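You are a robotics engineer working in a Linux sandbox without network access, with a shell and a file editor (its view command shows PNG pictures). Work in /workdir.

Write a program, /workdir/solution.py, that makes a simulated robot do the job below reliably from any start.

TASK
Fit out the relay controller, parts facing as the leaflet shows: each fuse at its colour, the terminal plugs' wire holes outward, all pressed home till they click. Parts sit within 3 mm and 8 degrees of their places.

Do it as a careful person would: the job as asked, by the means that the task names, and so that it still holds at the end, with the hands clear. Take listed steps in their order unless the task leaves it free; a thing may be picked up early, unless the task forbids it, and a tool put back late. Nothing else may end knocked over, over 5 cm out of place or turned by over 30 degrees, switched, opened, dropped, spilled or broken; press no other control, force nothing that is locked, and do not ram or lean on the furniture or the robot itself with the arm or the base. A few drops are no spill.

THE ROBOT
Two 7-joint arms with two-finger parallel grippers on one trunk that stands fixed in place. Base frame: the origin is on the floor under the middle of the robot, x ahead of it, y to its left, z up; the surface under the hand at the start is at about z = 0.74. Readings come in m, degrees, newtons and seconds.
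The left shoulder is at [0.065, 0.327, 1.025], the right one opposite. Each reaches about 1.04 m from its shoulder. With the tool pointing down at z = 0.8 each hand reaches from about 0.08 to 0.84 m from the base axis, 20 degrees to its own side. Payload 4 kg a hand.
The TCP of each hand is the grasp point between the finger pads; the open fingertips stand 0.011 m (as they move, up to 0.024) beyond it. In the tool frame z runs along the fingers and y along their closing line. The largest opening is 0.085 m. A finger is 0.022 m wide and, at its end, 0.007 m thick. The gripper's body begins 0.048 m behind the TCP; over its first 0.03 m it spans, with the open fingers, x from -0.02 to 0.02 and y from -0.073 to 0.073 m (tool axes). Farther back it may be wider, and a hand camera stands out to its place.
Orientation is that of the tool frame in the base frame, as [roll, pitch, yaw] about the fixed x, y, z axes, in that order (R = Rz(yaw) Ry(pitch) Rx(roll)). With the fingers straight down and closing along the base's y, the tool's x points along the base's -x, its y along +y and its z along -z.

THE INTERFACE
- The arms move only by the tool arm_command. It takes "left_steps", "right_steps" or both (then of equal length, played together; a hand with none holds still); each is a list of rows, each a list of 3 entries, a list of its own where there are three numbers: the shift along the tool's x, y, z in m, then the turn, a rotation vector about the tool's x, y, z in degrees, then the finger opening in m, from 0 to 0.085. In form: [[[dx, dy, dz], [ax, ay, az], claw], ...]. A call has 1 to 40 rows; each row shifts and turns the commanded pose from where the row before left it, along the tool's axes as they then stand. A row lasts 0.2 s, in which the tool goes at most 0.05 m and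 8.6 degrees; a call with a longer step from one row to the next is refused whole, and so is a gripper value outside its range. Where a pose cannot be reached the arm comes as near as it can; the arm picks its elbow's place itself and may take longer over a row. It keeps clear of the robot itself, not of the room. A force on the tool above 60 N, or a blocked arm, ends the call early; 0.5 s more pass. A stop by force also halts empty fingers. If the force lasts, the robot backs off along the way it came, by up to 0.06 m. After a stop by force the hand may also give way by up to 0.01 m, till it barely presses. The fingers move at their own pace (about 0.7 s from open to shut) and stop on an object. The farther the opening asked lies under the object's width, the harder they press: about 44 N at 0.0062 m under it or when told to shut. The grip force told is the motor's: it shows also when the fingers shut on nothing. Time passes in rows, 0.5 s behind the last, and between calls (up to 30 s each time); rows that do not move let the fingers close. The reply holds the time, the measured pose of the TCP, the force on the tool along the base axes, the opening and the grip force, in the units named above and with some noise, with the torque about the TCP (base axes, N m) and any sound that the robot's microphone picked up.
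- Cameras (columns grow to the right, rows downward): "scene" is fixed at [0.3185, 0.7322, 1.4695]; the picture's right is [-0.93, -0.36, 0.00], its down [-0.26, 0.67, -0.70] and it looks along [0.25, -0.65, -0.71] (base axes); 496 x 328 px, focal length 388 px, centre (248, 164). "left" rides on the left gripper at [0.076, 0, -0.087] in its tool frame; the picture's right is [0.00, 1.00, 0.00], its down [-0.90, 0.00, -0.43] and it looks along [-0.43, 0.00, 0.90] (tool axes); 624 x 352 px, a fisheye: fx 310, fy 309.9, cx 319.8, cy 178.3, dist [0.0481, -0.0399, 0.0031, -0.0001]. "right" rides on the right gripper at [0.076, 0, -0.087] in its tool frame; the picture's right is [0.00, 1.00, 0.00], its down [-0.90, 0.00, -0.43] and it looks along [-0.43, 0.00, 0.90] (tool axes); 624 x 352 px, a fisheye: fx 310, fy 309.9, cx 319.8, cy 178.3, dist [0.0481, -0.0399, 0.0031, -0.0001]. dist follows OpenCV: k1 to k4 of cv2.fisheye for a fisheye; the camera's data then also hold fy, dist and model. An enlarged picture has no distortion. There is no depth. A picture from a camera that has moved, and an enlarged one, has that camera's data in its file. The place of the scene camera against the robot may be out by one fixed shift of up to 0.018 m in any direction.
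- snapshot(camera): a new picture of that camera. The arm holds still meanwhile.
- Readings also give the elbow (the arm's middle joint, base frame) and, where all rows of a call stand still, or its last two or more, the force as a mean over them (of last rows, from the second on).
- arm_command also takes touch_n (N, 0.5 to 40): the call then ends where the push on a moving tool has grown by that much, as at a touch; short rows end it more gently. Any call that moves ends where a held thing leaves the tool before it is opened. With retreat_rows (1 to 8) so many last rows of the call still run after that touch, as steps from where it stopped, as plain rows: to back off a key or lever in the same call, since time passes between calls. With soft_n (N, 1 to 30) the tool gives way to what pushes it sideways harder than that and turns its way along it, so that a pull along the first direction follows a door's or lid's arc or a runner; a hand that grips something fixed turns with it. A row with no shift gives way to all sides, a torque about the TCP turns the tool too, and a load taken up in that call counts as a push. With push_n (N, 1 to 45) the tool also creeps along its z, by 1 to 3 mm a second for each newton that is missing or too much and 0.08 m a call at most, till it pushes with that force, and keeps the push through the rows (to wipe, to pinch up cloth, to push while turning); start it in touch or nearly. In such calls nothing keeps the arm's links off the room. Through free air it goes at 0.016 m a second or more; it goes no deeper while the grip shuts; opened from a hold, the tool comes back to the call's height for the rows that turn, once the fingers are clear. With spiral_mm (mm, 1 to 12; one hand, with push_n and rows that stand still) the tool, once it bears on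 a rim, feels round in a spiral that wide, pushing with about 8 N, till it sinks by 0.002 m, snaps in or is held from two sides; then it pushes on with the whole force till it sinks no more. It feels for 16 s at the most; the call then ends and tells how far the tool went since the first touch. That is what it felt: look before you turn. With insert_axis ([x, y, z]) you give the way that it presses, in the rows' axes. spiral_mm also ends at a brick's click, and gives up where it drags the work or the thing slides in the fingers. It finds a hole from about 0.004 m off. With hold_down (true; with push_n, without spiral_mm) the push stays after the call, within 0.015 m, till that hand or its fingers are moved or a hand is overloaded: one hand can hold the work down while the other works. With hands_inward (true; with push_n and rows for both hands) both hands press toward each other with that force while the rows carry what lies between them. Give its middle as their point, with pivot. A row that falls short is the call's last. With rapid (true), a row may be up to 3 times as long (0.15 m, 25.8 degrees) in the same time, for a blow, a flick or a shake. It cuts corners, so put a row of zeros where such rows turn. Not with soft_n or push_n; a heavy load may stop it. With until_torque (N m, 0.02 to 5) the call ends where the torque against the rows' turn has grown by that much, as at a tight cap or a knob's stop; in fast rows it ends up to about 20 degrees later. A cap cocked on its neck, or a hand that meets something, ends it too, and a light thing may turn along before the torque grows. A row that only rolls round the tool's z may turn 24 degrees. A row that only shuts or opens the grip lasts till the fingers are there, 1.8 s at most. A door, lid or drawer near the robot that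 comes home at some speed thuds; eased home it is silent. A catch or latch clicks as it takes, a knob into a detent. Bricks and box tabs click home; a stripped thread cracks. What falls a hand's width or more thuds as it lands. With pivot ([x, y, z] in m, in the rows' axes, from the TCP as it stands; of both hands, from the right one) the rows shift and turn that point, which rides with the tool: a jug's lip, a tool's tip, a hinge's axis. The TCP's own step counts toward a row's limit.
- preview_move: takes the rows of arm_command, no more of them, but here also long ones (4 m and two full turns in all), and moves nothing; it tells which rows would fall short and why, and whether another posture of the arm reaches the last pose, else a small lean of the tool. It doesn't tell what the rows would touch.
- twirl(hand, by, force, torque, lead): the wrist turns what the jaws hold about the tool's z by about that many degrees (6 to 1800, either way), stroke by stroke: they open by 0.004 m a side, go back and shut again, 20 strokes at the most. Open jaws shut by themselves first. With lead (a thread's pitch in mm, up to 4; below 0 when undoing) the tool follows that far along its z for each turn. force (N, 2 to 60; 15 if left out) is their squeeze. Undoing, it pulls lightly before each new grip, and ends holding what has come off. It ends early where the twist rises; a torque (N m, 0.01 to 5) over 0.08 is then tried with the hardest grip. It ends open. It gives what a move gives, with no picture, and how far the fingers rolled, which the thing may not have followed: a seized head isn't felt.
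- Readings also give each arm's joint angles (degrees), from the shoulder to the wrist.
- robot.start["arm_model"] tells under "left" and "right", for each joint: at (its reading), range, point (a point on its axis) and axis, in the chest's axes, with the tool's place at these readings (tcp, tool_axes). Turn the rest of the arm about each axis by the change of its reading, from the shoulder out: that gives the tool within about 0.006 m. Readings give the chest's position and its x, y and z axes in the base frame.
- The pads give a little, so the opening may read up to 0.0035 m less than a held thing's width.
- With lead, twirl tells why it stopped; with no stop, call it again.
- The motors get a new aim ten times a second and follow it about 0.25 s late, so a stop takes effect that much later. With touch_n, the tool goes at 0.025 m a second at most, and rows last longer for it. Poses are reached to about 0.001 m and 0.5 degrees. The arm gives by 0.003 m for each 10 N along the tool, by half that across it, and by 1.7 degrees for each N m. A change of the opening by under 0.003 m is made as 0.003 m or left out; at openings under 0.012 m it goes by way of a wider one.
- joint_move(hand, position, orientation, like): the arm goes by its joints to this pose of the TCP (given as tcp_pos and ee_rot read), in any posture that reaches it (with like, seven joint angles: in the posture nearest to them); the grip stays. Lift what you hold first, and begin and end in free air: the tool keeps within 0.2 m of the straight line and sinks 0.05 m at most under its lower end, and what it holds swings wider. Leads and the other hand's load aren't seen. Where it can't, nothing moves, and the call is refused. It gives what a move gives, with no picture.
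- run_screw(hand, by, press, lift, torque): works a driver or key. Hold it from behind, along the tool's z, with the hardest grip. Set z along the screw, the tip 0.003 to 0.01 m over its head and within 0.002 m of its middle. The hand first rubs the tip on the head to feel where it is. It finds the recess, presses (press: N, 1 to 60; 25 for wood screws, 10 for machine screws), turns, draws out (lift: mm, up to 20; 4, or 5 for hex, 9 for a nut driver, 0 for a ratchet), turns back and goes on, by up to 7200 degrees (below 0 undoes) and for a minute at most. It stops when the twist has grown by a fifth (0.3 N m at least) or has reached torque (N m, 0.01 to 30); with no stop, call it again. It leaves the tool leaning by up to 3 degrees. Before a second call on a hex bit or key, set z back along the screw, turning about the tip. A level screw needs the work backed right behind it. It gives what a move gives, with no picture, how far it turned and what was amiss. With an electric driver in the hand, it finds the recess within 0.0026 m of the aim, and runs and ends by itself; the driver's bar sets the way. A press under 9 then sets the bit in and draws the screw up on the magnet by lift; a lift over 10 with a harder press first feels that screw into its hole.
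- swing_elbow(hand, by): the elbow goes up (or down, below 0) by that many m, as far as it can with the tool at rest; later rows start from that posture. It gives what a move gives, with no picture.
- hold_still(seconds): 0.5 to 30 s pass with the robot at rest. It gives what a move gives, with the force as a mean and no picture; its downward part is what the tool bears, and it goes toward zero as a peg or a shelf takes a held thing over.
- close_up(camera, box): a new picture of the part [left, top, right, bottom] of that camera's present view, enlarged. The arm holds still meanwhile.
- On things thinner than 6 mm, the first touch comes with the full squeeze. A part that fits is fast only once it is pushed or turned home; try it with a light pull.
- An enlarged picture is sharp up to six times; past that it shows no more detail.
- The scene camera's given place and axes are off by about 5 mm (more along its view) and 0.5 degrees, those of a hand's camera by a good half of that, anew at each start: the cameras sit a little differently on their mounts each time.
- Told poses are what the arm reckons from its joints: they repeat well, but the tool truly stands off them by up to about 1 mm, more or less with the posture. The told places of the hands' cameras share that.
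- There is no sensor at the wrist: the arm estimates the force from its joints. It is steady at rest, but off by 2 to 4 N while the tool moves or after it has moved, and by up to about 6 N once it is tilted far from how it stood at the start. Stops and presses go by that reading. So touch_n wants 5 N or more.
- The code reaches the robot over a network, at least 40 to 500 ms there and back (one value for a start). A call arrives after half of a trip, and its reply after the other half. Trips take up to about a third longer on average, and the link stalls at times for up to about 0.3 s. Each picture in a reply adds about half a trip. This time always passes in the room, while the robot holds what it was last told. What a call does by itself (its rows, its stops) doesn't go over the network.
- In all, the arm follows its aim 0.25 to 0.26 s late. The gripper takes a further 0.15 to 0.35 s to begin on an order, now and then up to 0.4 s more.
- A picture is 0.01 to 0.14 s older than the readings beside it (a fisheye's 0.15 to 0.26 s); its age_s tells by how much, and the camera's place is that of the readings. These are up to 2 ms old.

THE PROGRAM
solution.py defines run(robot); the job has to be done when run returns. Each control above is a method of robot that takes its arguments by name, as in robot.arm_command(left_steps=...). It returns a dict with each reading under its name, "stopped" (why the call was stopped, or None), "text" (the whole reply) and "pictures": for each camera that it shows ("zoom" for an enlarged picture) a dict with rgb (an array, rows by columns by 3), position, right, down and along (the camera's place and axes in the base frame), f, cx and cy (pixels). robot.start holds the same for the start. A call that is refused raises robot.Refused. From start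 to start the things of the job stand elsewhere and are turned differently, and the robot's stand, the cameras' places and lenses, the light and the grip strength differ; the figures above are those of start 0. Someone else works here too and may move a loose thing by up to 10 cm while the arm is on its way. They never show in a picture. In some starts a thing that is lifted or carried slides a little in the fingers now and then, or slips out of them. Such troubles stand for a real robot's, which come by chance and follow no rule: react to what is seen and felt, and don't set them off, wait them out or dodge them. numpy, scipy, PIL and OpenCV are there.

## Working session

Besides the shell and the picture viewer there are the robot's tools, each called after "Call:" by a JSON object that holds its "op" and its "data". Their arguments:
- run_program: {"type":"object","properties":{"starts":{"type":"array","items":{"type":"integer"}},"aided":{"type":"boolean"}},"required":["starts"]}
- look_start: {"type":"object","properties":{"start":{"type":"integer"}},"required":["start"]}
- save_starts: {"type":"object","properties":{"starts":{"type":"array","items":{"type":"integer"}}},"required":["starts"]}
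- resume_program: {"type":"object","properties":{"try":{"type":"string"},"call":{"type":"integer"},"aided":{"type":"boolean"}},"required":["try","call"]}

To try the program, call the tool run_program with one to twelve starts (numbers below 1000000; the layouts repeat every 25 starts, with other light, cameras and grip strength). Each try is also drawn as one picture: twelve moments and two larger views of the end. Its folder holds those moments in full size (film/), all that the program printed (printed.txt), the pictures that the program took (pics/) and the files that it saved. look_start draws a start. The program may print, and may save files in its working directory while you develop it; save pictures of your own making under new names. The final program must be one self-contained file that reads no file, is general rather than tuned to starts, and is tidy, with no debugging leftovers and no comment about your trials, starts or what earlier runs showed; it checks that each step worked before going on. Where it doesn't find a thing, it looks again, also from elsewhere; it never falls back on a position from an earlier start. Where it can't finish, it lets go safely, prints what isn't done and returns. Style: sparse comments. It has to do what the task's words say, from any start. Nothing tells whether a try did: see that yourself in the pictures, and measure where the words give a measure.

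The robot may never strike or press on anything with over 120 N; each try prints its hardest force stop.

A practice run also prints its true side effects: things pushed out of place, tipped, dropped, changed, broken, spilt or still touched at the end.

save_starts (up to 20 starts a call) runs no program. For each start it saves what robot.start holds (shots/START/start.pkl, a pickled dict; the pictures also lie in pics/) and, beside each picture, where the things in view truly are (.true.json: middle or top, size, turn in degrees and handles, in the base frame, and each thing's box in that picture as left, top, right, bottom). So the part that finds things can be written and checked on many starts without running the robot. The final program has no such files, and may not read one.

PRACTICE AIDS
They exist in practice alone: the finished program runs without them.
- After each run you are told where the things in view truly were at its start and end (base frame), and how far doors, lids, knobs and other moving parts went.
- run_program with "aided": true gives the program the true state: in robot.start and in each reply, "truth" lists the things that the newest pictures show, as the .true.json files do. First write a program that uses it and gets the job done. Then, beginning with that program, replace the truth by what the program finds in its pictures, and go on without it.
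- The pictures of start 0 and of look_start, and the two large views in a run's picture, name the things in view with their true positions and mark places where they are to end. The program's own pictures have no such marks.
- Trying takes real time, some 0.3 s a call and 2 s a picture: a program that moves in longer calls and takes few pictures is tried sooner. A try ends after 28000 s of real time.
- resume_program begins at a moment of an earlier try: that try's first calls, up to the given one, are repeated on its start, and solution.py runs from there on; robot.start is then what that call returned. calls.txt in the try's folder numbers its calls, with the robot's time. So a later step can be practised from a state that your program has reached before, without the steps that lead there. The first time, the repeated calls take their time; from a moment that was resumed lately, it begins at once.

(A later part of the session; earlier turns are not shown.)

```bash
cd /workdir && cat src/e_pictures.py src/f_hand.py src/g_find.py
```

```text
# ---------------------------------------------------------------- pictures

def sample(image, uv, how=cv2.INTER_LINEAR):
    flat = np.asarray(uv, np.float32).reshape(-1, 2)
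    padded = np.zeros((-(-len(flat) // 512) * 512 or 512, 2), np.float32)
    padded[:len(flat)] = flat
    out = cv2.remap(image, padded.reshape(-1, 512, 2), None, how, borderMode=cv2.BORDER_REPLICATE)
    return out.reshape(len(padded), -1)[:len(flat)].reshape(np.shape(uv)[:-1] + image.shape[2:])


def camera_pose(picture):
    R = np.stack([picture["right"], picture["down"], picture["along"]], 1)
    return pose(Rotation.from_matrix(R).as_matrix(), picture["position"])


LEVELS = np.linspace(np.log(12), np.log(267), 48)


@cache
def likelihoods():
    """For each colour, in steps of its logarithm, how likely each stuff is to show it."""
    def split(tone):
        return tone - tone.mean(-1, keepdims=True), tone.mean(-1)
    tint, light = split(grid(LEVELS, LEVELS, LEVELS).reshape(-1, 3).astype(np.float32))
    table = np.zeros((len(light), len(STUFFS)), np.float32)
    for k, (colour, spread, gloss) in enumerate(PALETTE.values()):
        for shade, share in ((1, 0.8), (0.5, 0.2)):
            for white, weight in ((0, 1), (20, gloss + 0.1), (50, gloss), (100, gloss / 2), (220, gloss / 4)):
                centre, level = split(np.log(np.minimum(vec(*colour) * shade + white, 255) + 12))
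                strength = np.linalg.norm(centre)
                along = (tint - centre) @ unit(centre)
                wide, narrow = 0.045 + 0.16 * strength, 0.045 + 0.06 * strength
                off = ((tint - centre) ** 2).sum(1) - along ** 2
                far = (along / wide) ** 2 + off / narrow ** 2 + ((light - level) / spread) ** 2
                table[:, k] += share * weight / (wide * narrow * spread) * (1 + far / 8) ** -6
        table[:, k] /= table[:, k].sum()
    return np.log(table * len(light) + 0.3)


class View:
    """A pinhole picture, its camera's pose, and the screens that ride in front of that camera."""

    def __init__(self, picture, shift=np.zeros(3), gain=np.ones(3), screens=()):
        self.f, self.centre = picture["f"], vec(picture["cx"], picture["cy"]) - 0.5
        self.size = vec(*picture["rgb"].shape[1::-1])
        self.T = camera_pose(picture) @ pose(p=shift)
        self.rgb = cv2.GaussianBlur(picture["rgb"], (0, 0), 0.7)
        self.gain, self.screens = gain, list(screens)

    @property
    def eye(self):
        return self.T[:3, 3]

    def project(self, points):
        p = apply(inv(self.T), points)
        return self.centre + self.f * p[..., :2] / np.maximum(p[..., 2:], 0.01)

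    def shows(self, uv, border=3):
        return ((uv >= border) & (uv <= self.size - 1 - border)).all(-1)

    def on_level(self, uv, z):
        m = (np.asarray(uv, float) - self.centre) / self.f
        d = np.concatenate([m, np.ones_like(m[..., :1])], -1) @ self.T[:3, :3].T
        return self.eye + d * (z - self.eye[2]) / np.minimum(d[..., 2:], -1e-3)

    def scale(self, point):
        """Pixels to a metre at that point."""
        return self.f / max(apply(inv(self.T), point)[2], 0.01)

    def tone(self, uv):
        return np.log(sample(self.rgb, uv).astype(np.float32) + 12)

    def stuffs(self, uv):
        """The log-likelihood of each stuff at these pixels."""
        rgb = sample(self.rgb, uv)
        tone = np.log(rgb * np.where(rgb.min(-1, keepdims=True) > 225, 1, self.gain) + 12)
        i = np.clip((tone - LEVELS[0]) / (LEVELS[1] - LEVELS[0]) + 0.5, 0, 47).astype(int)
        return likelihoods()[i @ (48 * 48, 48, 1)]


class Edges:
    """The edges in one picture that lie near those of a posed shape."""

    def __init__(self, shape, T, view, reach, screens=(), most=500):
        p, d, crease = shape.outline(apply(inv(T), view.eye))
        uv = view.project(apply(T, p))
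        i = np.flatnonzero(view.shows(uv))
        i = i[~hidden(apply(T, p[i]), view.eye, [*screens, *view.screens])]
        self.share = len(i) / max(len(p), 1)
        i = i[::1 + len(i) // most]
        self.view, self.points, uv = view, p[i], uv[i]
        along = unit(view.project(apply(T, p[i] + d[i] * 1e-4)) - uv)
        self.normal = along[:, ::-1] * vec(-1, 1)
        self.scale = view.scale(apply(T, p[i].mean(0) if len(i) else shape.middle))
        pixels = max(2.0, reach * self.scale)
        pitch = max(0.7, pixels / 12)
        t = np.arange(-np.ceil(pixels / pitch) - 3, np.ceil(pixels / pitch) + 4) * pitch
        spread = vec(-1, 0, 1) * max(1.2, 0.35 * MM * self.scale)
        taps = uv[:, None, None] + t[:, None, None] * self.normal[:, None, None] + spread[:, None] * along[:, None, None]
        change = ndimage.gaussian_filter1d(view.tone(taps).mean(2), max(0.8, 0.08 * MM * self.scale / pitch), 1, 1)
        force = np.linalg.norm(change - 0.6 * change.mean(2, keepdims=True), axis=2)[:, 2:-2]
        force, t = force * max(2.0, 0.3 * MM * self.scale / pitch), t[2:-2]
        peak = (force[:, 1:-1] >= force[:, :-2]) & (force[:, 1:-1] > force[:, 2:])
        merit = peak * np.tanh(force[:, 1:-1] / 0.25) * np.exp(-(t[1:-1] / pixels) ** 2)
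        k, rows = merit.argmax(1) + 1, np.arange(len(i))
        a, b, c = force[rows, k - 1], force[rows, k], force[rows, k + 1]
        offset = t[k] + pitch * np.clip((a - c) / (2 * np.minimum(a - 2 * b + c, -1e-9)), -1, 1)
        self.found, self.miss = uv + offset[:, None] * self.normal, offset / self.scale
        self.trust = np.where(crease[i], 0.5, 1.0)
        self.weight = self.trust * peak[rows, k - 1] * np.clip((b - 0.012) / 0.06, 0, 1)

    def errors(self, T):
        return ((self.view.project(apply(T, self.points)) - self.found) * self.normal).sum(1) / self.scale

    def match(self):
        """The share of the shape's edges that the picture shows in their places."""
        within = max(0.35 * MM, 1.1 / self.scale)
        return (self.weight * np.exp(-(self.miss / within) ** 2)).sum() / (self.trust.sum() + 3)


def refine(shape, T, views, prior, reaches, screens=()):
    """Lays the shape's edges on the pictures'; prior(T) gives a function that tells misfits in units of their spread."""
    for reach in reaches:
        edges = [Edges(shape, T, view, reach * MM, screens) for view in views]
        weights, misfits = np.concatenate([e.weight for e in edges]), prior(T)
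        width = 0.45 * max(reach * MM, 1.5 / min(e.scale for e in edges))

        def moved(x):
            turn = from_rotvec(x[3:])
            return T @ pose(turn, x[:3] + shape.middle - turn @ shape.middle)

        def residuals(x):
            return np.concatenate([*(e.errors(moved(x)) / width for e in edges), misfits(moved(x)), x[:3] / 0.004, x[3:] / 0.15])
        x = np.zeros(6)
        first = residuals(x)
        J = np.stack([(residuals(1e-5 * e) - first) / 1e-5 for e in np.eye(6)], 1)
        for _ in range(3):
            r = first + J @ x
            w = np.ones(len(r))
            w[:len(weights)] = weights / (1 + r[:len(weights)] ** 2) ** 2
            x = x - np.linalg.solve((J.T * w) @ J, (J.T * w) @ r)
        T = moved(x)
    return T


def level_at(z, spread):
    """The prior of a thing that stands level with its origin at that height."""
    return lambda _: lambda T: np.r_[T[2, :2] / 1e-4, (T[2, 3] - z) / spread]


# ---------------------------------------------------------------- the gripper

WIDEST = 85 * MM


def fingertip(opening):
    """How far the fingertips stand beyond the TCP."""
    return np.sqrt(0.05715 ** 2 - (opening / 2 - 0.0049) ** 2) - 0.0325


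def finger_boxes(opening):
    """Pads, bars and knuckles in the tool's frame."""
    one = MM * np.array([[(-11, 0, -37.5), (11, 6.4, 0)], [(-7.5, 6, -38), (7.5, 13, -6)], [(-20, -3, -70), (20, 22, -38)]])
    one = one + vec(0, opening / 2, fingertip(opening))
    return np.vstack([one, np.sort(one * vec(1, -1, 1), 1)])


def pad_outline(opening):
    """Points on the pads' outline as the hand's camera sees it, and directions that lead off the pads."""
    lines = (((-11, 0.1, -34), (-11, 0.1, -9), (0, -1, 0), 12), ((11, 6.45, -12), (11, 6.45, -7), (0, 1, 0), 6),
             ((10.6, 1.5, -2.5), (10.6, 5, -2.5), (0.85, 0, 0.53), 8), ((-11, 0.8, -36.7), (-11, 3, -36.7), (0, 0, -1), 6))
    points = np.vstack([np.linspace(a, b, n) for a, b, _, n in lines]) * MM + vec(0, opening / 2, fingertip(opening))
    outward = np.vstack([np.tile(d, (n, 1)) for _, _, d, n in lines])
    return np.vstack([points, points * vec(1, -1, 1)]), np.vstack([outward, outward * vec(1, -1, 1)])


def camera_shift(shots):
    """How far the camera truly sits from its told place, from views of its own fingers with tool pose and opening."""
    shift = np.zeros(3)
    for step, count in ((1.2, 8), (0.5, 4), (0.2, 4), (0.08, 4)):
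        steps = np.arange(-count, count + 1) * step * MM
        shifts = shift + grid(steps, steps, steps[::2] * 1.5).reshape(-1, 3)
        contrast = -0.002 * ((shifts / 0.004) ** 2).sum(1)
        for view, tool, opening in shots:
            points, outward = pad_outline(opening)
            moved = apply(tool, points) - (shifts @ view.T[:3, :3].T)[:, None]
            off = outward @ tool[:3, :3].T * max(step, 0.25) * MM
            outer, inner = (view.tone(view.project(moved + s * off)).mean(-1) for s in (1, -1))
            contrast += np.tanh(outer - inner).mean(1)
        shift = shifts[contrast.argmax()]
    return shift, contrast.max() / len(shots)


# ---------------------------------------------------------------- finding the furniture

CELL = 3 * MM
GROUND = grid(np.arange(0.2, 1.05, CELL), np.arange(-0.85, 0.7, CELL))


def ground_map(views, z):
    """Seen from above at that height: how much each cell looks like mat, grey, green and black."""
    groups = (("mat",), ("grey", "paper", "metal"), ("laminate", "green"), ("black",))
    points = np.concatenate([GROUND, np.full_like(GROUND[..., :1], z)], -1)
    total, weight = np.zeros(GROUND.shape[:2] + (4,), np.float32), np.full(GROUND.shape[:2], 1e-3, np.float32)
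    for view in views:
        uv = view.project(points)
        seen = view.shows(uv)
        chances = np.exp(view.stuffs(uv[seen]))
        chances /= chances.sum(1, keepdims=True)
        near = (0.4 / np.linalg.norm(points[seen] - view.eye, axis=1)) ** 4
        total[seen] += near[:, None] * np.stack([chances[:, [STUFFS.index(s) for s in g]].sum(1) for g in groups], 1)
        weight[seen] += near
    return total / weight[..., None]


def stencil_fit(ground, stencil, reach, yaws):
    """The best score of a stencil (a function of x and y) for each cell, and its yaw."""
    n = int(reach / CELL)
    cells = grid(*[np.arange(-n, n + 1) * CELL] * 2)
    padded = np.pad(ground, [(n, n), (n, n)] + [(0, 0)] * (ground.ndim - 2))
    best, turn = np.full(ground.shape[:2], -np.inf), np.zeros(ground.shape[:2])
    for yaw in yaws:
        local = cells @ rot(EZ, yaw)[:2, :2]
        score = cv2.matchTemplate(padded, stencil(local[..., 0], local[..., 1]).astype(np.float32), cv2.TM_CCORR)
        best, turn = np.maximum(score, best), np.where(score > best, yaw, turn)
    return best, turn


def peak_pose(score, turn, z):
    at = np.unravel_index(score.argmax(), score.shape)
    return pose(rot(EZ, turn[at]), (*GROUND[at], z)), score[at]


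def centre_surround(x, y, length, width, rim=9 * MM):
    off = np.maximum(np.abs(x) - length / 2, np.abs(y) - width / 2)
    inside, around = off < 0, (off > 0) & (off < rim)
    return inside / inside.sum() - around / around.sum()


def covers(T, shape, margin):
    local = (GROUND - T[:2, 3]) @ T[:2, :2]
    return ((local > shape.lo[:2] - margin) & (local < shape.hi[:2] + margin)).all(-1)


def best_views(views, T, shape, count):
    points = apply(T, shape.edges[0][::7])
    return sorted(views, key=lambda v: -v.shows(v.project(points)).mean() * v.scale(T[:3, 3]))[:count]


def fit_furniture(shape, T, views, reaches, screens=(), spread=0.5 * MM):
    T = refine(shape, T, views, level_at(T[2, 3], spread), reaches, screens)
    edges = [Edges(shape, T, view, MM, screens) for view in views]
    return T, np.average([e.match() for e in edges], weights=[e.share + 1e-6 for e in edges])


def find_board(views, ground):
    def stencil(x, y):
        sockets = BOARD.boxes[BOARD.stuffs == STUFFS.index("black")]
        black = sum((lo[0] < x) & (x < hi[0]) & (lo[1] < y) & (y < hi[1]) for lo, hi in sockets)
        outline = centre_surround(x, y, 0.25, 0.15)
        return np.stack([outline, black / black.sum() - np.maximum(outline, 0)], -1)
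    layers = np.stack([ground[..., 2] + ground[..., 3], ground[..., 3]], -1)
    T, score = peak_pose(*stencil_fit(layers, stencil, 0.16, range(0, 360, 5)), TABLE + BOARD_HEIGHT)
    T, match = fit_furniture(BOARD, T, best_views(views, T, BOARD, 4), (7, 5, 3, 2, 1.2, 0.8))
    return T if score > 0.6 and match > 0.2 else None


def find_leaflet(views, board):
    def stencil(x, y):
        return centre_surround(x, y - 0.004, 0.42, 0.012, 0.014) * (y < 0.010)
    ground = ground_map(views, TABLE)
    layer = (ground[..., 1] - ground[..., 0]) * ~covers(board, BOARD, 0.004)
    T, score = peak_pose(*stencil_fit(layer, stencil, 0.23, range(-130, -49, 2)), TABLE)
    return T @ pose(p=-9 * MM * EY) if score > 0.7 else None


def find_racks(views, ground, taken):
    layer = ground[..., 1] + ground[..., 3] / 2 - ground[..., 0]
    for T, shape in taken:
        layer[covers(T, shape, 0.003)] = 0
    fits = [stencil_fit(layer, lambda x, y: centre_surround(x, y, 0.198, w), 0.115, range(0, 180, 4)) for w in (0.033, 0.048)]
    score, turn = np.maximum(fits[0][0], fits[1][0]), np.where(fits[0][0] > fits[1][0], fits[0][1], fits[1][1])
    racks = []
    for _ in RACKS:
        T, best = peak_pose(score, turn, TABLE)
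        if best < 0.8:
            break
        score[covers(T, RACKS[0], 0.02)] = 0
        near = best_views(views, T, RACKS[0], 3)
        tries = [(*fit_furniture(shape, T @ pose(rot(EZ, a)), near, (6, 4, 2.5, 1.5, 1)), shape)
                 for shape, a in [*((s, 0) for s in RACKS), (RACKS[-1], 180)]]
        T, _, shape = max(tries, key=lambda t: t[1])
        racks.append((T, shape))
    return racks


def read_labels(views, board):
    """The fuse colours in the order of the holders."""
    votes = np.zeros((4, 4))
    for view in views:
        for i, x in enumerate(COLUMNS):
            uv = view.project(apply(board, grid(x + np.linspace(-8, 8, 5), [-25, -23], [0]).reshape(-1, 3) * MM))
            if view.shows(uv).all():
                votes[i] += view.stuffs(uv)[:, [STUFFS.index(c) for c in FUSE_COLOURS]].mean(0)
    return [FUSE_COLOURS[k] for k in linear_sum_assignment(-votes)[1]]
```

```bash
cd /workdir && cat src/h_parts.py src/i_plan.py
```

```text
# ---------------------------------------------------------------- finding the parts

def near(solids, point, reach):
    def within(T, shape):
        local = apply(inv(T), point)
        return np.linalg.norm(local - np.clip(local, shape.lo, shape.hi)) < reach
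    return [solid for solid in solids if within(*solid)]


def screens_of(solids):
    return [(T, shape.cores) for T, shape in solids]


def sunk(points, solids):
    """How deep each point lies in the solids."""
    return np.max([np.full(len(points), -1.0), *(shape.depth(apply(inv(T), points), sole=2 * MM) for T, shape in solids)], 0)


def aligned(T, shape, view):
    """The pose, shifted over the table to where this view shows the shape."""
    def prior(_):
        return lambda P: np.r_[(P[:3, 3] - T[:3, 3]) / (vec(1, 1, 0.05) * MM), rotvec(P[:3, :3] @ T[:3, :3].T) / (1e-4, 1e-4, 2e-3)]
    if view.shows(view.project(apply(T, shape.edges[0]))).sum() < 80:
        return T
    return refine(shape, T, [view], prior, (6, 3.5, 2, 1.2))


class Sight:
    """What a view shows that the known solids do not explain; paper may show any colour."""

    def __init__(self, view, solids):
        self.view, self.solids = view, []
        self.allowed = np.zeros((*(view.size[::-1] // 2 + 1).astype(int), 2), np.uint8)
        self.paint(view.screens, [[-1] * len(boxes) for _, boxes in view.screens])
        self.learn(solids)

    def learn(self, solids):
        solids = [(T if shape is LEAFLET else aligned(T, shape, self.view), shape) for T, shape in solids]
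        self.paint([(T, shape.boxes) for T, shape in solids], [shape.stuffs for _, shape in solids])
        self.solids += solids

    def paint(self, screens, stuffs):
        view = self.view
        masks = np.zeros((len(STUFFS) + 1, *self.allowed.shape[:2]), np.uint8)
        masks[STUFFS.index("mat")] = 1
        for (T, boxes), layers in zip(screens, stuffs):
            for points, k in zip(apply(T, corners(boxes + vec(-1, 1)[:, None] * 1.2 * MM)), layers):
                if apply(inv(view.T), points)[:, 2].max() > 0.02:
                    cv2.fillConvexPoly(masks[k], cv2.convexHull((view.project(points) / 2).round().astype(np.int32)), 1)
        masks[:-1] |= masks[STUFFS.index("paper")]
        self.allowed |= np.packbits(masks, 0).transpose(1, 2, 0)

    def odds(self, uv):
        """How much likelier each stuff is than the backdrop, from -1 to 1."""
        allowed = np.unpackbits(sample(self.allowed, uv / 2, cv2.INTER_NEAREST), -1)[..., :len(STUFFS) + 1] > 0
        stuffs = self.view.stuffs(uv)
        backdrop = np.where(allowed[..., :-1], stuffs, -9).max(-1, keepdims=True)
        return np.tanh((stuffs - backdrop) / 3) * (self.view.shows(uv, 0) & ~allowed[..., -1])[..., None]

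    def seeds(self, names):
        """Spots that have the colours of these parts: strength, name and place."""
        view = self.view
        pitch = 1.5 * MM * view.scale(view.on_level(view.size / 2, TABLE))
        uv = grid(np.arange(0, view.size[0], pitch), np.arange(0, view.size[1], pitch))
        odds, found = np.maximum(self.odds(uv), 0), []
        strange = (ndimage.uniform_filter(odds.max(-1), 3) > 0.35).astype(np.uint8)
        odds[cv2.dilate(cv2.erode(strange, np.ones((37, 37))), np.ones((43, 43))) > 0] = 0
        for name in names:
            kind = PARTS[name]
            layer = ndimage.gaussian_filter(odds[..., kind.telling].max(-1), np.sqrt(kind.area) / (9 * MM))
            at = np.argwhere((layer > 0.15) & (layer == ndimage.maximum_filter(layer, int(kind.shape.reach / MM))))
            ring = np.array([rot(EZ, a)[:2, 0] for a in range(0, 360, 30)]) * kind.shape.reach / (1.2 * MM)
            around = np.sort(sample(layer, (at[:, None] + ring)[..., ::-1]), 1)[:, -4:].mean(1)
            found += [(s, name, view.on_level(p * pitch, TABLE + 0.01))
                      for s, p in zip(layer[tuple(at.T)] - around, at) if s > 0.15]
        return found

    def guesses(self, kind, point):
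        """Poses whose templates fit about that point, best first, each with its score and whether it lies flat."""
        view, (frames, shares) = self.view, kind.templates
        F = toward(EZ, unit(point - view.eye))
        steps = (np.arange(83) - 41) * kind.cell / 2
        fine = self.odds(view.project(point + grid(steps, steps, [0])[:, :, 0] @ F.T))[..., kind.stuffs]
        fine = cv2.GaussianBlur(fine.astype(np.float32), (0, 0), 0.6)
        cells = grid(*[np.arange(-14, 15) * 2.0] * 2, [0])[:, :, 0]
        turns, middles, scores = [], [], []
        for roll in (rot(EZ, a) for a in range(0, 360, 12)):
            patch = sample(fine, (cells @ roll.T)[..., 1::-1] + 41).reshape(29, 29, -1)
            windows = np.lib.stride_tricks.sliding_window_view(patch, (19, 19, len(kind.stuffs)))
            fits = windows.reshape(121, -1) @ shares.T
            turns.append(F @ roll @ frames.transpose(0, 2, 1))
            middles.append(point + cells[9:20, 9:20].reshape(-1, 3)[fits.argmax(0)] @ (F @ roll).T * kind.cell / 2)
            scores.append(fits.max(0) * kind.cell ** 2 / kind.area)
        turns, middles, scores = (np.concatenate(c) for c in (turns, middles, scores))
        nearness = turns[:, 2] @ kind.rests.T
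        guesses = []
        for flat, count in ((True, 5), (False, 2)):
            left = np.where((nearness.max(1) > 0.98) == flat, scores, -np.inf)
            for _ in range(count):
                i = left.argmax()
                R = toward(turns[i] @ kind.rests[nearness[i].argmax()], EZ) @ turns[i] if flat else turns[i]
                if left[i] > max(0.6 * scores.max(), 0.1):
                    guesses.append((scores[i], pose(R, middles[i] - R @ kind.shape.middle), flat))
                for S in kind.turns:
                    left[(turns * (turns[i] @ S[:3, :3])).sum((1, 2)) > 2.6] = -np.inf
        return sorted(guesses, key=lambda g: -g[0])

    def colour_fit(self, kind, T, screens):
        """How well the colours bear out the part at that pose and end at its outline, 1 at best."""
        eye, middle = self.view.eye, apply(T, kind.shape.middle)
        steps = (np.arange(38) - 18.5) * kind.cell * 0.6
        rays = unit(middle - eye + grid(steps, steps, [0]).reshape(-1, 3) @ toward(EZ, middle - eye).T)
        way, stuff = kind.shape.cast(apply(inv(T), eye), rays @ T[:3, :3])
        odds = self.odds(self.view.project(eye + rays))
        seen = np.flatnonzero(stuff >= 0)
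        seen = seen[~hidden(eye + rays[seen] * way[seen, None], eye, screens + self.view.screens)]
        off = ndimage.distance_transform_edt((stuff < 0).reshape(38, 38)).ravel()
        around = np.maximum(odds[(off > 1) & (off < 5)], 0)
        spill = np.maximum(around[:, kind.telling].max(1), 0.6 * around[:, kind.stuffs].max(1))
        return (odds[seen, stuff[seen]].sum() - spill.sum()) / (len(seen) + 12)

    def score(self, kind, T, screens):
        return self.colour_fit(kind, T, screens) + Edges(kind.shape, T, self.view, 0.8 * MM, screens).match()


def settle(kind, T, eye, solids):
    """Slides the pose along the line of sight to its lowest clear place; the tenon may be sunk in furniture."""
    way = eye - apply(T, kind.shape.middle)
    way /= way[2]
    T = shifted(T, way * (TABLE - apply(T, kind.hull)[:, 2].min()))
    body = apply(T, kind.body)
    lift = 0.0
    while lift < 0.04 and (depth := sunk(body + lift * way, solids).max()) > 1.3 * MM:
        lift += max(depth - 1.2 * MM, 0.7 * MM)
    depth = sunk(body + lift * way, solids).max()
    if depth > 0 and sunk(body + (lift + depth) * way, solids).max() < 0.1 * MM:
        lift += depth
    return shifted(T, lift * way)


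def fit_part(kind, guesses, sights, expected=None):
    """The best of the guesses once laid on the pictures' edges: its score, near 2 at best, and its pose."""
    views, eye = [sight.view for sight in sights], sights[0].view.eye
    solids = near(sights[0].solids, apply(guesses[0][1], kind.shape.middle), kind.shape.reach + 0.02)
    screens = screens_of(solids)

    def leaning(T):
        return sunk(apply(T, kind.shape.skin(4 * MM)[0]), solids).max() > -2 * MM

    def tried(T, flat, reaches):
        def resting(now):
            height = apply(settle(kind, now, eye, solids), kind.shape.middle)[2]
            spread = MM * (2 if len(views) > 1 and leaning(now) else 0.15)
            up = kind.rests[(kind.rests @ now[2, :3]).argmax()]
            return lambda P: np.r_[(apply(P, kind.shape.middle)[2] - height) / spread, flat * P[:2, :3] @ up / 0.002]
        T = refine(kind.shape, T, views, resting, reaches, screens)
        doubt = 0.12 * (not flat) if leaning(T) else 0.3 * (not flat) + kind.unrest(T)
        if expected is not None and np.less(kind.apart(T, expected), (6 * MM, 20)).all():
            doubt -= 0.15
        return np.mean([sight.score(kind, T, screens) for sight in sights]) - doubt, T, flat
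    tries = sorted((tried(settle(kind, T, eye, solids), flat, (2.5, 1.6, 1)) for _, T, flat in guesses), key=lambda t: -t[0])
    tries = [tried(T, flat, (1.5, 1, 0.7)) for _, T, flat in tries[:2]] + [tried(tries[0][1], False, (2, 1.4, 1, 0.7))]
    return max(tries, key=lambda t: t[0])[:2]


def fit_held(kind, T, tool, sight):
    """Score and pose of a part between the pads, where it can only have slid and swung."""
    axis, anchor = T[:3, :3].T @ tool[:3, 1], apply(inv(T), apply(tool, fingertip(0.02) * EZ))

    def prior(_):
        def misfits(P):
            slid = (apply(P, anchor) - apply(T, anchor)) @ tool[:3, :3]
            return np.r_[slid / (vec(0.5, 0.15, 0.5) * MM), (P[:3, :3] @ axis) @ tool[:3, [0, 2]] / 0.002]
        return misfits

    def tried(P, reaches):
        P = refine(kind.shape, P, [sight.view], prior, reaches)
        distance, turn = kind.apart(P, T)
        return sight.score(kind, P, []) - 12 * distance - 0.003 * turn, P
    best = tried(T, (2, 1.2, 0.8, 0.5))
    if best[0] < 1.3:
        pivot = pose(tool[:3, :3], apply(T, anchor))
        starts = (pivot @ pose(rot(EY, swing), MM * vec(x, 0, z)) @ inv(pivot) @ T
                  for swing in (-16, 0, 16) for x in (-4, 0, 4) for z in (-3, 0, 3, 6))
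        other = max((tried(P, (2.5, 1.5)) for P in starts), key=lambda t: t[0])
        best = max(best, tried(other[1], (1.2, 0.8, 0.5)), key=lambda t: t[0])
    return best


def overlap(name, T, parts):
    """The share of the part's core that lies within the others, each a name with a pose."""
    shape = PARTS[name].shape
    core = apply(T, shape.skin(4 * MM)[0] * 0.7 + shape.middle * 0.3)
    return (sunk(core, [(P, PARTS[other].shape) for other, P in parts]) > 0).mean()


def candidates(sights, wanted):
    """Score, name and pose of whatever might be one of the wanted parts."""
    spots = []
    for strength, name, point, sight in sorted(((*seed, s) for s in sights for seed in s.seeds(set(wanted))), key=lambda s: -s[0]):
        uv, scale, reach = sight.view.project(point), sight.view.scale(point), PARTS[name].shape.reach
        entry = (strength ** 2 * scale * min(min(*uv, *(sight.view.size - uv)) / scale / reach + 0.01, 1.3), point, sight)
        same = [entries for other, entries in spots if other == name and np.linalg.norm(entries[0][1] - point) < 0.9 * reach]
        same[0].append(entry) if same else spots.append((name, [entry]))
    for name in sorted(set(wanted)):
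        kind, sure = PARTS[name], []
        queue = sorted((sorted(e, key=lambda e: -e[0]) for other, e in spots if other == name), key=lambda e: -e[0][0])
        for entries in queue[:wanted.count(name) + 8]:
            for _, point, sight in entries[:2]:
                guesses = sight.guesses(kind, point)
                if not guesses or overlap(name, guesses[0][1], sure) > 0.3:
                    break
                score, T = fit_part(kind, guesses, [sight])
                yield score, name, T
                if score > 1.35 and overlap(name, T, sure) < 0.1:
                    sure.append((name, T))
                if not 0.6 < score < 1.35:
                    break
            if len(sure) == wanted.count(name):
                break


def find_parts(sights, wanted):
    """Looks for the parts in the list, the large ones first; gives the name and pose of each that is found."""
    wanted, found = list(wanted), []
    for small in (False, True, None):
        names, before = [name for name in wanted if small in (None, PARTS[name].area < 4e-4)], len(found)
        for score, name, T in sorted(candidates(sights, names), key=lambda c: -c[0]) if names else ():
            if score > 0.9 and name in wanted and overlap(name, T, found) < 0.1:
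                found.append((name, T))
                wanted.remove(name)
        for sight in sights if wanted else ():
            sight.learn([(T, PARTS[name].shape) for name, T in found[before:]])
    return found


# ---------------------------------------------------------------- planning grips and moves

OFFSETS, DEPTHS = np.arange(-15, 15.1, 1.5) * MM, np.arange(-16, 20.1, 0.5) * MM
SLACKS = (3.2 * MM, 1.2 * MM)
EXTRA_MOVE = 3.0


def opening_for(width, slack):
    return width + 2 * slack + 3 * MM


def room(R, origin, offsets, width, slack, cloud):
    """How far past the origin the fingertips may go, for each offset along the tool's x."""
    half = opening_for(width, slack) / 2 / MM
    # From and to in x, from and to in |y|, and how far behind the fingertips: pads, bars, knuckles, links, body, camera.
    pieces = MM * np.array([(-11, 11, width / 2 / MM, half + 7.5, 0), (-7.5, 7.5, half, half + 13, 6), (-20, 20, 0, half + 20, 36),
                            (-22, 22, 0, 75, 45), (-49, 49, 0, 49, 105), (26, 112, 0, 26, 91)])
    x, y, z = ((cloud - origin) @ R).T
    y, limit = np.abs(y), np.full(len(offsets), np.inf)
    for x0, x1, y0, y1, behind in pieces:
        low = origin[2] + np.minimum(R[2, 0] * (offsets + x0), R[2, 0] * (offsets + x1)) - abs(R[2, 1]) * y1
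        limit = np.minimum(limit, (low - TABLE) / -R[2, 2] + behind)
        i = np.flatnonzero((y > y0 - slack) & (y < y1 + slack) & (z + behind < 0.03) & (np.abs(x - (x0 + x1) / 2) < (x1 - x0) / 2 + 0.02))
        if len(i):
            within = np.abs(x[i, None] - offsets - (x0 + x1) / 2) < (x1 - x0) / 2 + (slack if behind else 0.7 * slack)
            limit = np.minimum(limit, np.where(within, z[i, None], np.inf).min(0) + behind - 0.5 * MM)
    return limit


def cloud_about(point, solids):
    """Points on the solids that a gripper at that point might meet."""
    pieces = [np.zeros((0, 3))]
    for T, shape in near(solids, point, 0.4):
        for step, reach in ((8 * MM, 0.4), (2 * MM, 0.04)):
            if near([(T, shape)], point, reach):
                p, normals, _ = shape.skin(step if shape is not LEAFLET else 8 * MM)
                p = apply(T, p[normals @ T[2, :3] > -0.5])
                off = np.linalg.norm((p - point)[:, :2], axis=1)
                pieces.append(p[(off < reach) & (p[:, 2] - TABLE > (off - 0.16) / 4)])
    return np.vstack(pieces)


def pinch(kind, R, handle, give):
    """Closing on that part of the skin: middle, width, and for each offset and depth how loose and how lopsided the hold is."""
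    points, normals, _ = kind.shape.skin(MM)
    x, y, z = ((points - kind.shape.middle) @ R / MM).T
    lo, hi = y[handle].min(), y[handle].max()
    across = np.clip((10.8 - np.abs(x - OFFSETS[:, None] / MM)) / 2, 0, 1)
    patches = []
    for side in (handle & (y < lo + give) & (normals @ R[:, 1] < -0.3), handle & (y > hi - give) & (normals @ R[:, 1] > 0.3)):
        along = np.clip((DEPTHS / MM - z[side, None] - 0.2) / 2.5, 0, 1)
        n, mx, mz, square = ((across * m)[:, side] @ along + 1e-6 for m in (1, x, z, x * x + z * z))
        patches.append((n, mx / n, mz / n, np.sqrt(np.maximum(square / n - (mx / n) ** 2 - (mz / n) ** 2, 1e-3))))
    n, px, pz, radius = np.array(patches).transpose(1, 0, 2, 3)
    loose = 10 / n.min(0) + 2 / radius.min(0) + np.hypot(px[0] - px[1], pz[0] - pz[1]) / 3 + np.hypot(px.mean(0), pz.mean(0)) / 25
    in_way = ((y < lo - 0.6) | (y > hi + 0.6)) & (np.abs(x - OFFSETS[:, None] / MM) < 12.5)
    deepest = np.minimum(np.where(in_way, z, np.inf).min(1) - 1.5, z.min() + 35)
    loose[(loose > 6) | (DEPTHS / MM > deepest[:, None])] = np.inf
    middle = kind.shape.middle + R[:, 1] * (lo + hi) / 2 * MM
    centre = middle / MM + px.mean(0)[..., None] * R[:, 0] + pz.mean(0)[..., None] * R[:, 2]
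    return middle, (hi - lo) * MM, loose, np.linalg.norm(centre[..., :2], axis=-1) / radius.min(0) / 2


@cache
def grips(kind):
    """The ways to grip a part; those across its corners only serve to lift it aside."""
    points = kind.shape.skin(MM)[0]
    handles = [np.ones(len(points), bool), *(kind.shape.depth(points, kind.shape.boxes[[i]]) > -1e-5 for i in kind.handles)]
    choices = []
    for axis in kind.closings:
        first = -EX if axis[2] else -EZ
        choices += [(axis, rot(axis, lean) @ first, handle, 1.5 * bool(k))
                    for k, handle in enumerate(handles) for lean in range(0, 360, 10) if not k or not axis[2] and lean < 10]
        choices += [(rot(axis, yaw) @ first, z, handles[0], 8) for yaw in np.arange(1, 8) * 22.5 if yaw != 90 for z in (axis, -axis)]
    ways = []
    for y, z, handle, penalty in choices:
        R = np.stack([np.cross(y, z), y, z], 1)
        middle, width, loose, lopsided = pinch(kind, R, handle, 3.5 if penalty > 2 else 0.6)
        loose, lopsided = (loose + penalty).astype(np.float32), (lopsided + (np.inf if penalty > 2 else 0)).astype(np.float32)
        ways += [(R, middle, width, loose, lopsided), (R * vec(-1, -1, 1), middle, width, loose[::-1], lopsided[::-1])]
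    return ways


def lean_of(R):
    return np.degrees(np.arccos(np.clip(-R[2, 2], -1, 1)))


def tilt_of(T):
    return 180 - lean_of(T)


class Stance:
    """A part at rest in some place, or in its seat, and what each grip costs there."""

    def __init__(self, kind, T, cloud, seat=False):
        self.kind, self.T, self.cloud, self.seat = kind, T, cloud, seat
        self.costs, self.reaches = {}, {}

    def cost(self, way):
        """For each offset and depth; None if that way is out."""
        if way not in self.costs:
            R, middle, width, loose, lopsided = grips(self.kind)[way]
            R, cost = self.T[:3, :3] @ R, None
            if lean_of(R) < (52 if self.seat else 72) and abs(R[2, 1]) < (0.1 if self.seat else 0.6):
                spare = [room(R, apply(self.T, middle), OFFSETS, width, s, self.cloud)[:, None] - DEPTHS for s in SLACKS]
                wide, tight = (np.where(s > 0, 0.5 * np.exp(-np.abs(s) / (1.2 * MM)), np.inf) for s in spare)
                cost = np.minimum(wide, tight + (0.3 if self.seat else 0.8)) + (lean_of(R) / (35 if self.seat else 60)) ** 2
                cost = (cost + (loose + lopsided if self.seat else loose / 2)).astype(np.float32)
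            self.costs[way] = cost if cost is not None and np.isfinite(cost).any() else None
        return self.costs[way]

    def strain(self, arm, way):
        if (arm, way) not in self.reaches:
            R, middle = grips(self.kind)[way][:2]
            self.reaches[arm, way] = arm.strain(self.T @ pose(R, middle - 0.022 * R[:, 2]))
        return self.reaches[arm, way]


class Move:
    """One hand takes a part from one stance to another; grip is the tool's pose in the part's frame."""

    def __init__(self, cost, arm, way, source, goal):
        self.cost, self.arm, self.way, self.source, self.goal = cost, arm, way, source, goal
        R, middle, self.width, _, lopsided = grips(source.kind)[way]
        self.rough = not np.isfinite(lopsided).any()
        costs = source.cost(way) + goal.cost(way)
        i, k = np.unravel_index(costs.argmin(), costs.shape)
        self.tips = pose(R, middle + R @ vec(OFFSETS[i], 0, DEPTHS[k]))
        self.grip = self.tips @ pose(p=-fingertip(self.width) * EZ)


def best_move(source, goals, arms, surcharge, bound=np.inf):
    """The cheapest move to one of the goals, each a stance with the cost of what must follow; None if there is none."""
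    ways = [way for way in range(len(grips(source.kind))) if source.cost(way) is not None]
    ways = [way for way in ways if any(np.isfinite(source.strain(arm, way)) for arm in arms)]
    options = [((source.cost(way) + goal.cost(way)).min() + rest, way, goal)
               for goal, rest in goals if rest < bound for way in ways if goal.cost(way) is not None]
    best = None
    for cost, way, goal in sorted(options, key=lambda option: option[0]):
        if cost >= bound:
            break
        for arm in arms:
            total = cost + source.strain(arm, way) + surcharge(arm, source.T[:3, :3] @ grips(source.kind)[way][0])
            if total < bound and (total := total + goal.strain(arm, way)) < bound:
                bound, best = total, (arm, way, source, goal)
    return best and Move(bound, *best)


def free_spots(solids, wish, count):
    """Bare places on the table within reach of both hands, near the wished one."""
    spots = grid(np.arange(0.34, 0.53, 0.02), np.arange(-0.3, 0.27, 0.02), [TABLE]).reshape(-1, 3)
    taken = np.vstack([apply(T, shape.skin(8 * MM)[0])[:, :2] for T, shape in solids])
    clear = KDTree(taken).query(spots[:, :2])[0]
    cost = np.where(clear > 0.045, np.linalg.norm(spots - wish, axis=1) - 6 * np.minimum(clear, 0.08), np.inf)
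    chosen = []
    while len(chosen) < count and np.isfinite(cost.min()):
        chosen.append(spots[cost.argmin()])
        cost[np.linalg.norm(spots - chosen[-1], axis=1) < 0.12] = np.inf
    return chosen


def table_stances(kind, ups, spots, solids):
    stances = []
    for spot in spots:
        cloud = cloud_about(spot, solids)
        for R in (rot(EZ, yaw) @ toward(up, EZ) for up in ups for yaw in range(0, 360, 30)):
            low = vec(*(R @ kind.shape.middle)[:2], (kind.hull @ R[2]).min())
            stances.append(Stance(kind, pose(R, spot - low), cloud))
    return stances


def plan(kind, T, home, solids, arms, surcharge):
    """The first move on the cheapest way home, if need be by way of other rests on the table; with no home, just aside."""
    source = Stance(kind, T, cloud_about(apply(T, kind.shape.middle), solids))
    seats = []
    if home is not None:
        cloud = cloud_about(home[:3, 3], solids)
        seats = [(Stance(kind, home @ S, cloud, True), 0) for S in kind.turns[::len(kind.turns) // 12 + 1]]
    best = best_move(source, seats, arms, surcharge)
    if best and best.cost < EXTRA_MOVE + 3:
        return best
    spots = free_spots(solids, vec(0.42, (T[1, 3] + (T if home is None else home)[1, 3]) / 2, TABLE), 2)
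    standing = [(s, EXTRA_MOVE + 2.5) for s in table_stances(kind, [EZ] if kind.stands else [], spots, solids)]
    best = best_move(source, standing, arms, surcharge, best.cost if best else np.inf) or best
    if best and best.cost < 2 * EXTRA_MOVE + 7:
        return best
    ups = []
    for up in sorted(kind.rests[1:], key=lambda up: -up @ T[2, :3]):
        if up[2] > T[2, 2] - 0.3 and not any(apply(S, up) @ other > 0.99 for other in ups for S in kind.turns):
            ups.append(up)
    lying = []
    for stance in table_stances(kind, ups, spots, solids):
        if best_move(source, [(stance, 0)], arms, surcharge):
            onward = best_move(stance, seats + standing, arms, lambda *_: 0)
            lying.append((stance, EXTRA_MOVE + (onward.cost if onward else 30 - 10 * stance.T[2, 2])))
    return best_move(source, lying, arms, surcharge, best.cost if best else np.inf) or best
```

```bash
cd /workdir && cat src/j_arm.py; cat rec.py
```

```text
# ---------------------------------------------------------------- the arms

class Trouble(Exception):
    """A step that did not work."""


class Slipped(Trouble):
    """The part has left the fingers."""


class Link:
    """The robot and its latest readings."""

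    def __init__(self, robot):
        self.robot, self.readings, self.clicks = robot, robot.start, 0

    def __call__(self, control, **arguments):
        try:
            reply = getattr(self.robot, control)(**arguments)
        except self.robot.Refused as refusal:
            raise Trouble(f"{control} was refused: {refusal}") from None
        if "left_tcp_pos" in reply:
            self.readings = reply
        self.clicks += any(sound in str(reply.get("heard")) for sound in ("snap", "click"))
        return reply


# Place in the tool's frame and radius of the balls that enclose the hand.
HAND_BALLS = MM * np.array([(0, 0, 25, 28), (0, 32, 0, 28), (0, -32, 0, 28), (0, 45, -55, 40), (0, -45, -55, 40),
                            (70, 0, -107, 52), (0, 0, -120, 55), (0, 0, -185, 55), (0, 0, -250, 55)])


class Arm:
    def __init__(self, link, side):
        self.link, self.side = link, side
        start, picture = link.readings, link.readings["pictures"][side]
        self.kin = Kinematics(start["arm_model"][side], pose(np.array(start["chest axes"]).T, start["chest position"]))
        self.mount = inv(self.pose) @ camera_pose(picture)
        self.lens = np.array([[picture["f"], 0, picture["cx"]], [0, picture["fy"], picture["cy"]], [0, 0, 1]]), vec(*picture["dist"])
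        self.frame = vec(*picture["rgb"].shape[1::-1])
        self.shift, self.gain = None, np.ones(3)
        self.claw, self.holding = WIDEST, 0.0
        self.rest = pose(downward(), (0.3, 0.47 * self.kin.side, 1.02))
        self.other, self.leaflet = None, None

    @property
    def pose(self):
        readings = self.link.readings
        return pose(Rotation.from_euler("xyz", readings[self.side + "_ee_rot"], degrees=True).as_matrix(), readings[self.side + "_tcp_pos"])

    @property
    def joints(self):
        return vec(*self.link.readings[self.side + "_joint angles"])

    @property
    def opening(self):
        return self.link.readings[self.side + "_gripper_width"]

    def strain(self, T):
        return 0.4 * max(self.kin.cost(T), self.kin.cost(shifted(T, 0.09 * EZ)))

    def checked(self, reply):
        if self.holding and self.opening < min(self.holding - 4 * MM, 3 * MM):
            self.holding = 0.0
            raise Slipped("the part left the fingers")
        return reply

    def command(self, rows, **options):
        return self.checked(self.link("arm_command", **{self.side + "_steps": [[*row, self.claw] for row in rows]}, **options))

    def grip(self, opening):
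        self.claw, self.holding = float(min(opening, WIDEST)), 0.0
        self.command([([0, 0, 0], [0, 0, 0])])

    def line(self, *poses, step=0.025, **options):
        """Goes straight through the poses; tells whether it came to the last one unstopped."""
        rows, A = [], self.pose
        for B in poses:
            count = 1 + int(max(np.array(gap(A, B)) / (step, 7)))
            for i in range(count):
                D = inv(blend(A, B, i / count)) @ blend(A, B, (i + 1) / count)
                rows.append((D[:3, 3].tolist(), np.degrees(rotvec(D[:3, :3])).tolist()))
            A = B
        stopped = any(self.command(rows[i:i + 40], **options)["stopped"] for i in range(0, len(rows), 40))
        return not stopped and np.less(gap(self.pose, A), (4 * MM, 3)).all()

    def slide(self, *poses, **options):
        if not self.line(*poses, **options):
            raise Trouble("the hand did not get there")

    def push(self, force, way=0.035):
        """Goes down until it bears with that force; tells whether it did."""
        return not self.line(shifted(self.pose, -way * EZ), step=1.5 * MM, touch_n=force)

    def balls(self, q):
        T, points, _ = self.kin.chain(q)
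        limb = np.vstack([np.linspace(points[5], points[3], 5), (points[3] + points[1]) / 2])
        return np.vstack([apply(T, HAND_BALLS[:, :3]), limb]), np.r_[HAND_BALLS[:, 3], np.full(len(limb), 0.055)]

    def clearances(self, postures):
        """For each posture, the room to spare over the work, to the back wall, to the other arm and to the leaflet."""
        theirs, their_radii = self.other.balls(self.other.joints)
        rooms = []
        for centres, radii in map(self.balls, postures):
            to_other = np.linalg.norm(centres[:, None] - theirs, axis=2) - their_radii - 0.025
            to_leaflet = self.leaflet.query(centres)[0] - 0.012 if self.leaflet else np.ones(len(radii))
            rooms.append((np.stack([centres[:, 2] - TABLE - 0.055, 1.02 - centres[:, 0], to_other.min(1), to_leaflet]) - radii).min(1))
        return np.array(rooms)

    def routes(self, goal):
        """Lists of postures that lead to the goal, the plainest first."""
        def moved(q, up, back):
            T = self.kin.chain(q)[0]
            return self.kin.refine(shifted(T, up * EZ + back * unit((self.kin.shoulder - T[:3, 3]) * (EX + EY))), q)
        start = self.joints
        yield [goal]
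        for up, back in ((0.07, 0.03), (0.14, 0.08), (0.1, 0.18), (0.25, 0.15)):
            yield [moved((start + goal) / 2, up, back), goal]
            yield [moved(start, up, back), moved(goal, up, back), goal]
            yield [*(moved(q, up, back) for q in np.linspace(start, goal, 4)), goal]
        home = self.kin.solve(pose(downward(), (0.42, 0.25 * self.kin.side, 1.05)), (start + goal) / 2)
        yield [home, goal]
        yield [moved(start, 0.1, 0.06), home, moved(goal, 0.1, 0.06), goal]

    def go(self, T, then=()):
        """Goes through free air to that pose, in a posture from which the poses in 'then' can be followed."""
        goal = self.kin.solve(T, self.joints, then)
        if goal is None:
            raise Trouble("out of reach")
        for route in self.routes(goal):
            if any(q is None for q in route):
                continue
            stops = [self.joints, *route]
            rooms = self.clearances(np.vstack([np.linspace(a, b, 2 + int(np.abs(a - b).max() / 5)) for a, b in zip(stops, route)]))
            if (rooms.min(0) < np.minimum(rooms[[0, -1]].min(0), 0) - 4 * MM).any():
                continue
            try:
                for q in route:
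                    P = T if q is goal else self.kin.chain(q)[0]
                    angles = Rotation.from_matrix(P[:3, :3]).as_euler("xyz", degrees=True)
                    reply = self.link("joint_move", hand=self.side, position=P[:3, 3].tolist(), orientation=angles.tolist(), like=q.tolist())
                    if reply["stopped"]:
                        break
            except Trouble:
                continue
            self.checked(reply)
            if np.less(gap(self.pose, T), (5 * MM, 3)).all():
                return
        raise Trouble("no free way")

    def park(self):
        if gap(self.pose, self.rest)[0] > 0.02:
            self.go(self.rest)

    def close_up(self, box):
        picture = self.link("close_up", camera=self.side, box=[int(b) for b in box])["pictures"]["zoom"]
        tool = camera_pose(picture) @ inv(self.mount)
        view = View(picture, np.zeros(3) if self.shift is None else self.shift, self.gain, [(tool, finger_boxes(self.opening))])
        view.tool = tool
        return view

    def settle(self):
        self.checked(self.link("hold_still", seconds=0.5))

    def look(self, point, field):
        """An enlarged picture about that point, that wide."""
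        self.settle()
        p = apply(inv(self.pose @ self.mount), point)
        uv = cv2.fisheye.projectPoints(p.reshape(1, 1, 3), np.zeros(3), np.zeros(3), *self.lens)[0].ravel()
        half = int(np.clip(field / 2 / np.linalg.norm(p) * self.lens[0][0, 0], 52, (self.frame[1] - 2) / 2))
        uv = np.clip(uv, half, self.frame - 1 - half)
        return self.close_up([*(uv - half), *(uv + half)])

    def tiles(self):
        """Two wide pictures of the table; the first ones also serve to set the camera's place and colours right."""
        shots = []
        for opening in (0.04, WIDEST) if self.shift is None else ():
            self.grip(opening)
            self.settle()
            view = self.close_up([150, 130, 490, 351])
            shots.append((view, view.tool, self.opening))
        if shots:
            self.shift = camera_shift(shots)[0]
        else:
            self.settle()
        views = [self.close_up(box) for box in ([120, 0, 350, 230], [290, 0, 520, 230])]
        if shots:
            gain = PALETTE["mat"][0] / np.median(np.vstack([view.rgb[200::4, ::4].reshape(-1, 3) for view in views]), 0)
            self.gain[:] = gain / gain.mean()
        return views


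# DEV recorder
import pickle as _pickle
class _Rec:
    def __init__(s, robot):
        s._r = robot; s.start = robot.start; s.Refused = robot.Refused; s._f = open('log.pkl', 'wb'); s._n = 0; s.truth = None
        s._put('start', {}, robot.start)
    def _put(s, name, k, o):
        if isinstance(o, dict):
            o = dict(o); o['pictures'] = {c: {a: b for a, b in p.items() if a != 'rgb'} for c, p in o.get('pictures', {}).items()}
        _pickle.dump((name, k, o), s._f); s._f.flush()
    def __getattr__(s, name):
        def call(**k):
            s._n += 1
            try: o = getattr(s._r, name)(**k)
            except s.Refused as e:
                s._put(name, k, str(e)); raise
            s.truth = o.get('truth') or getattr(s, '__dict__').get('truth')
            s._put(name, k, o); return o
        return call
_run = run
def run(robot):
    _run(_Rec(robot))
```

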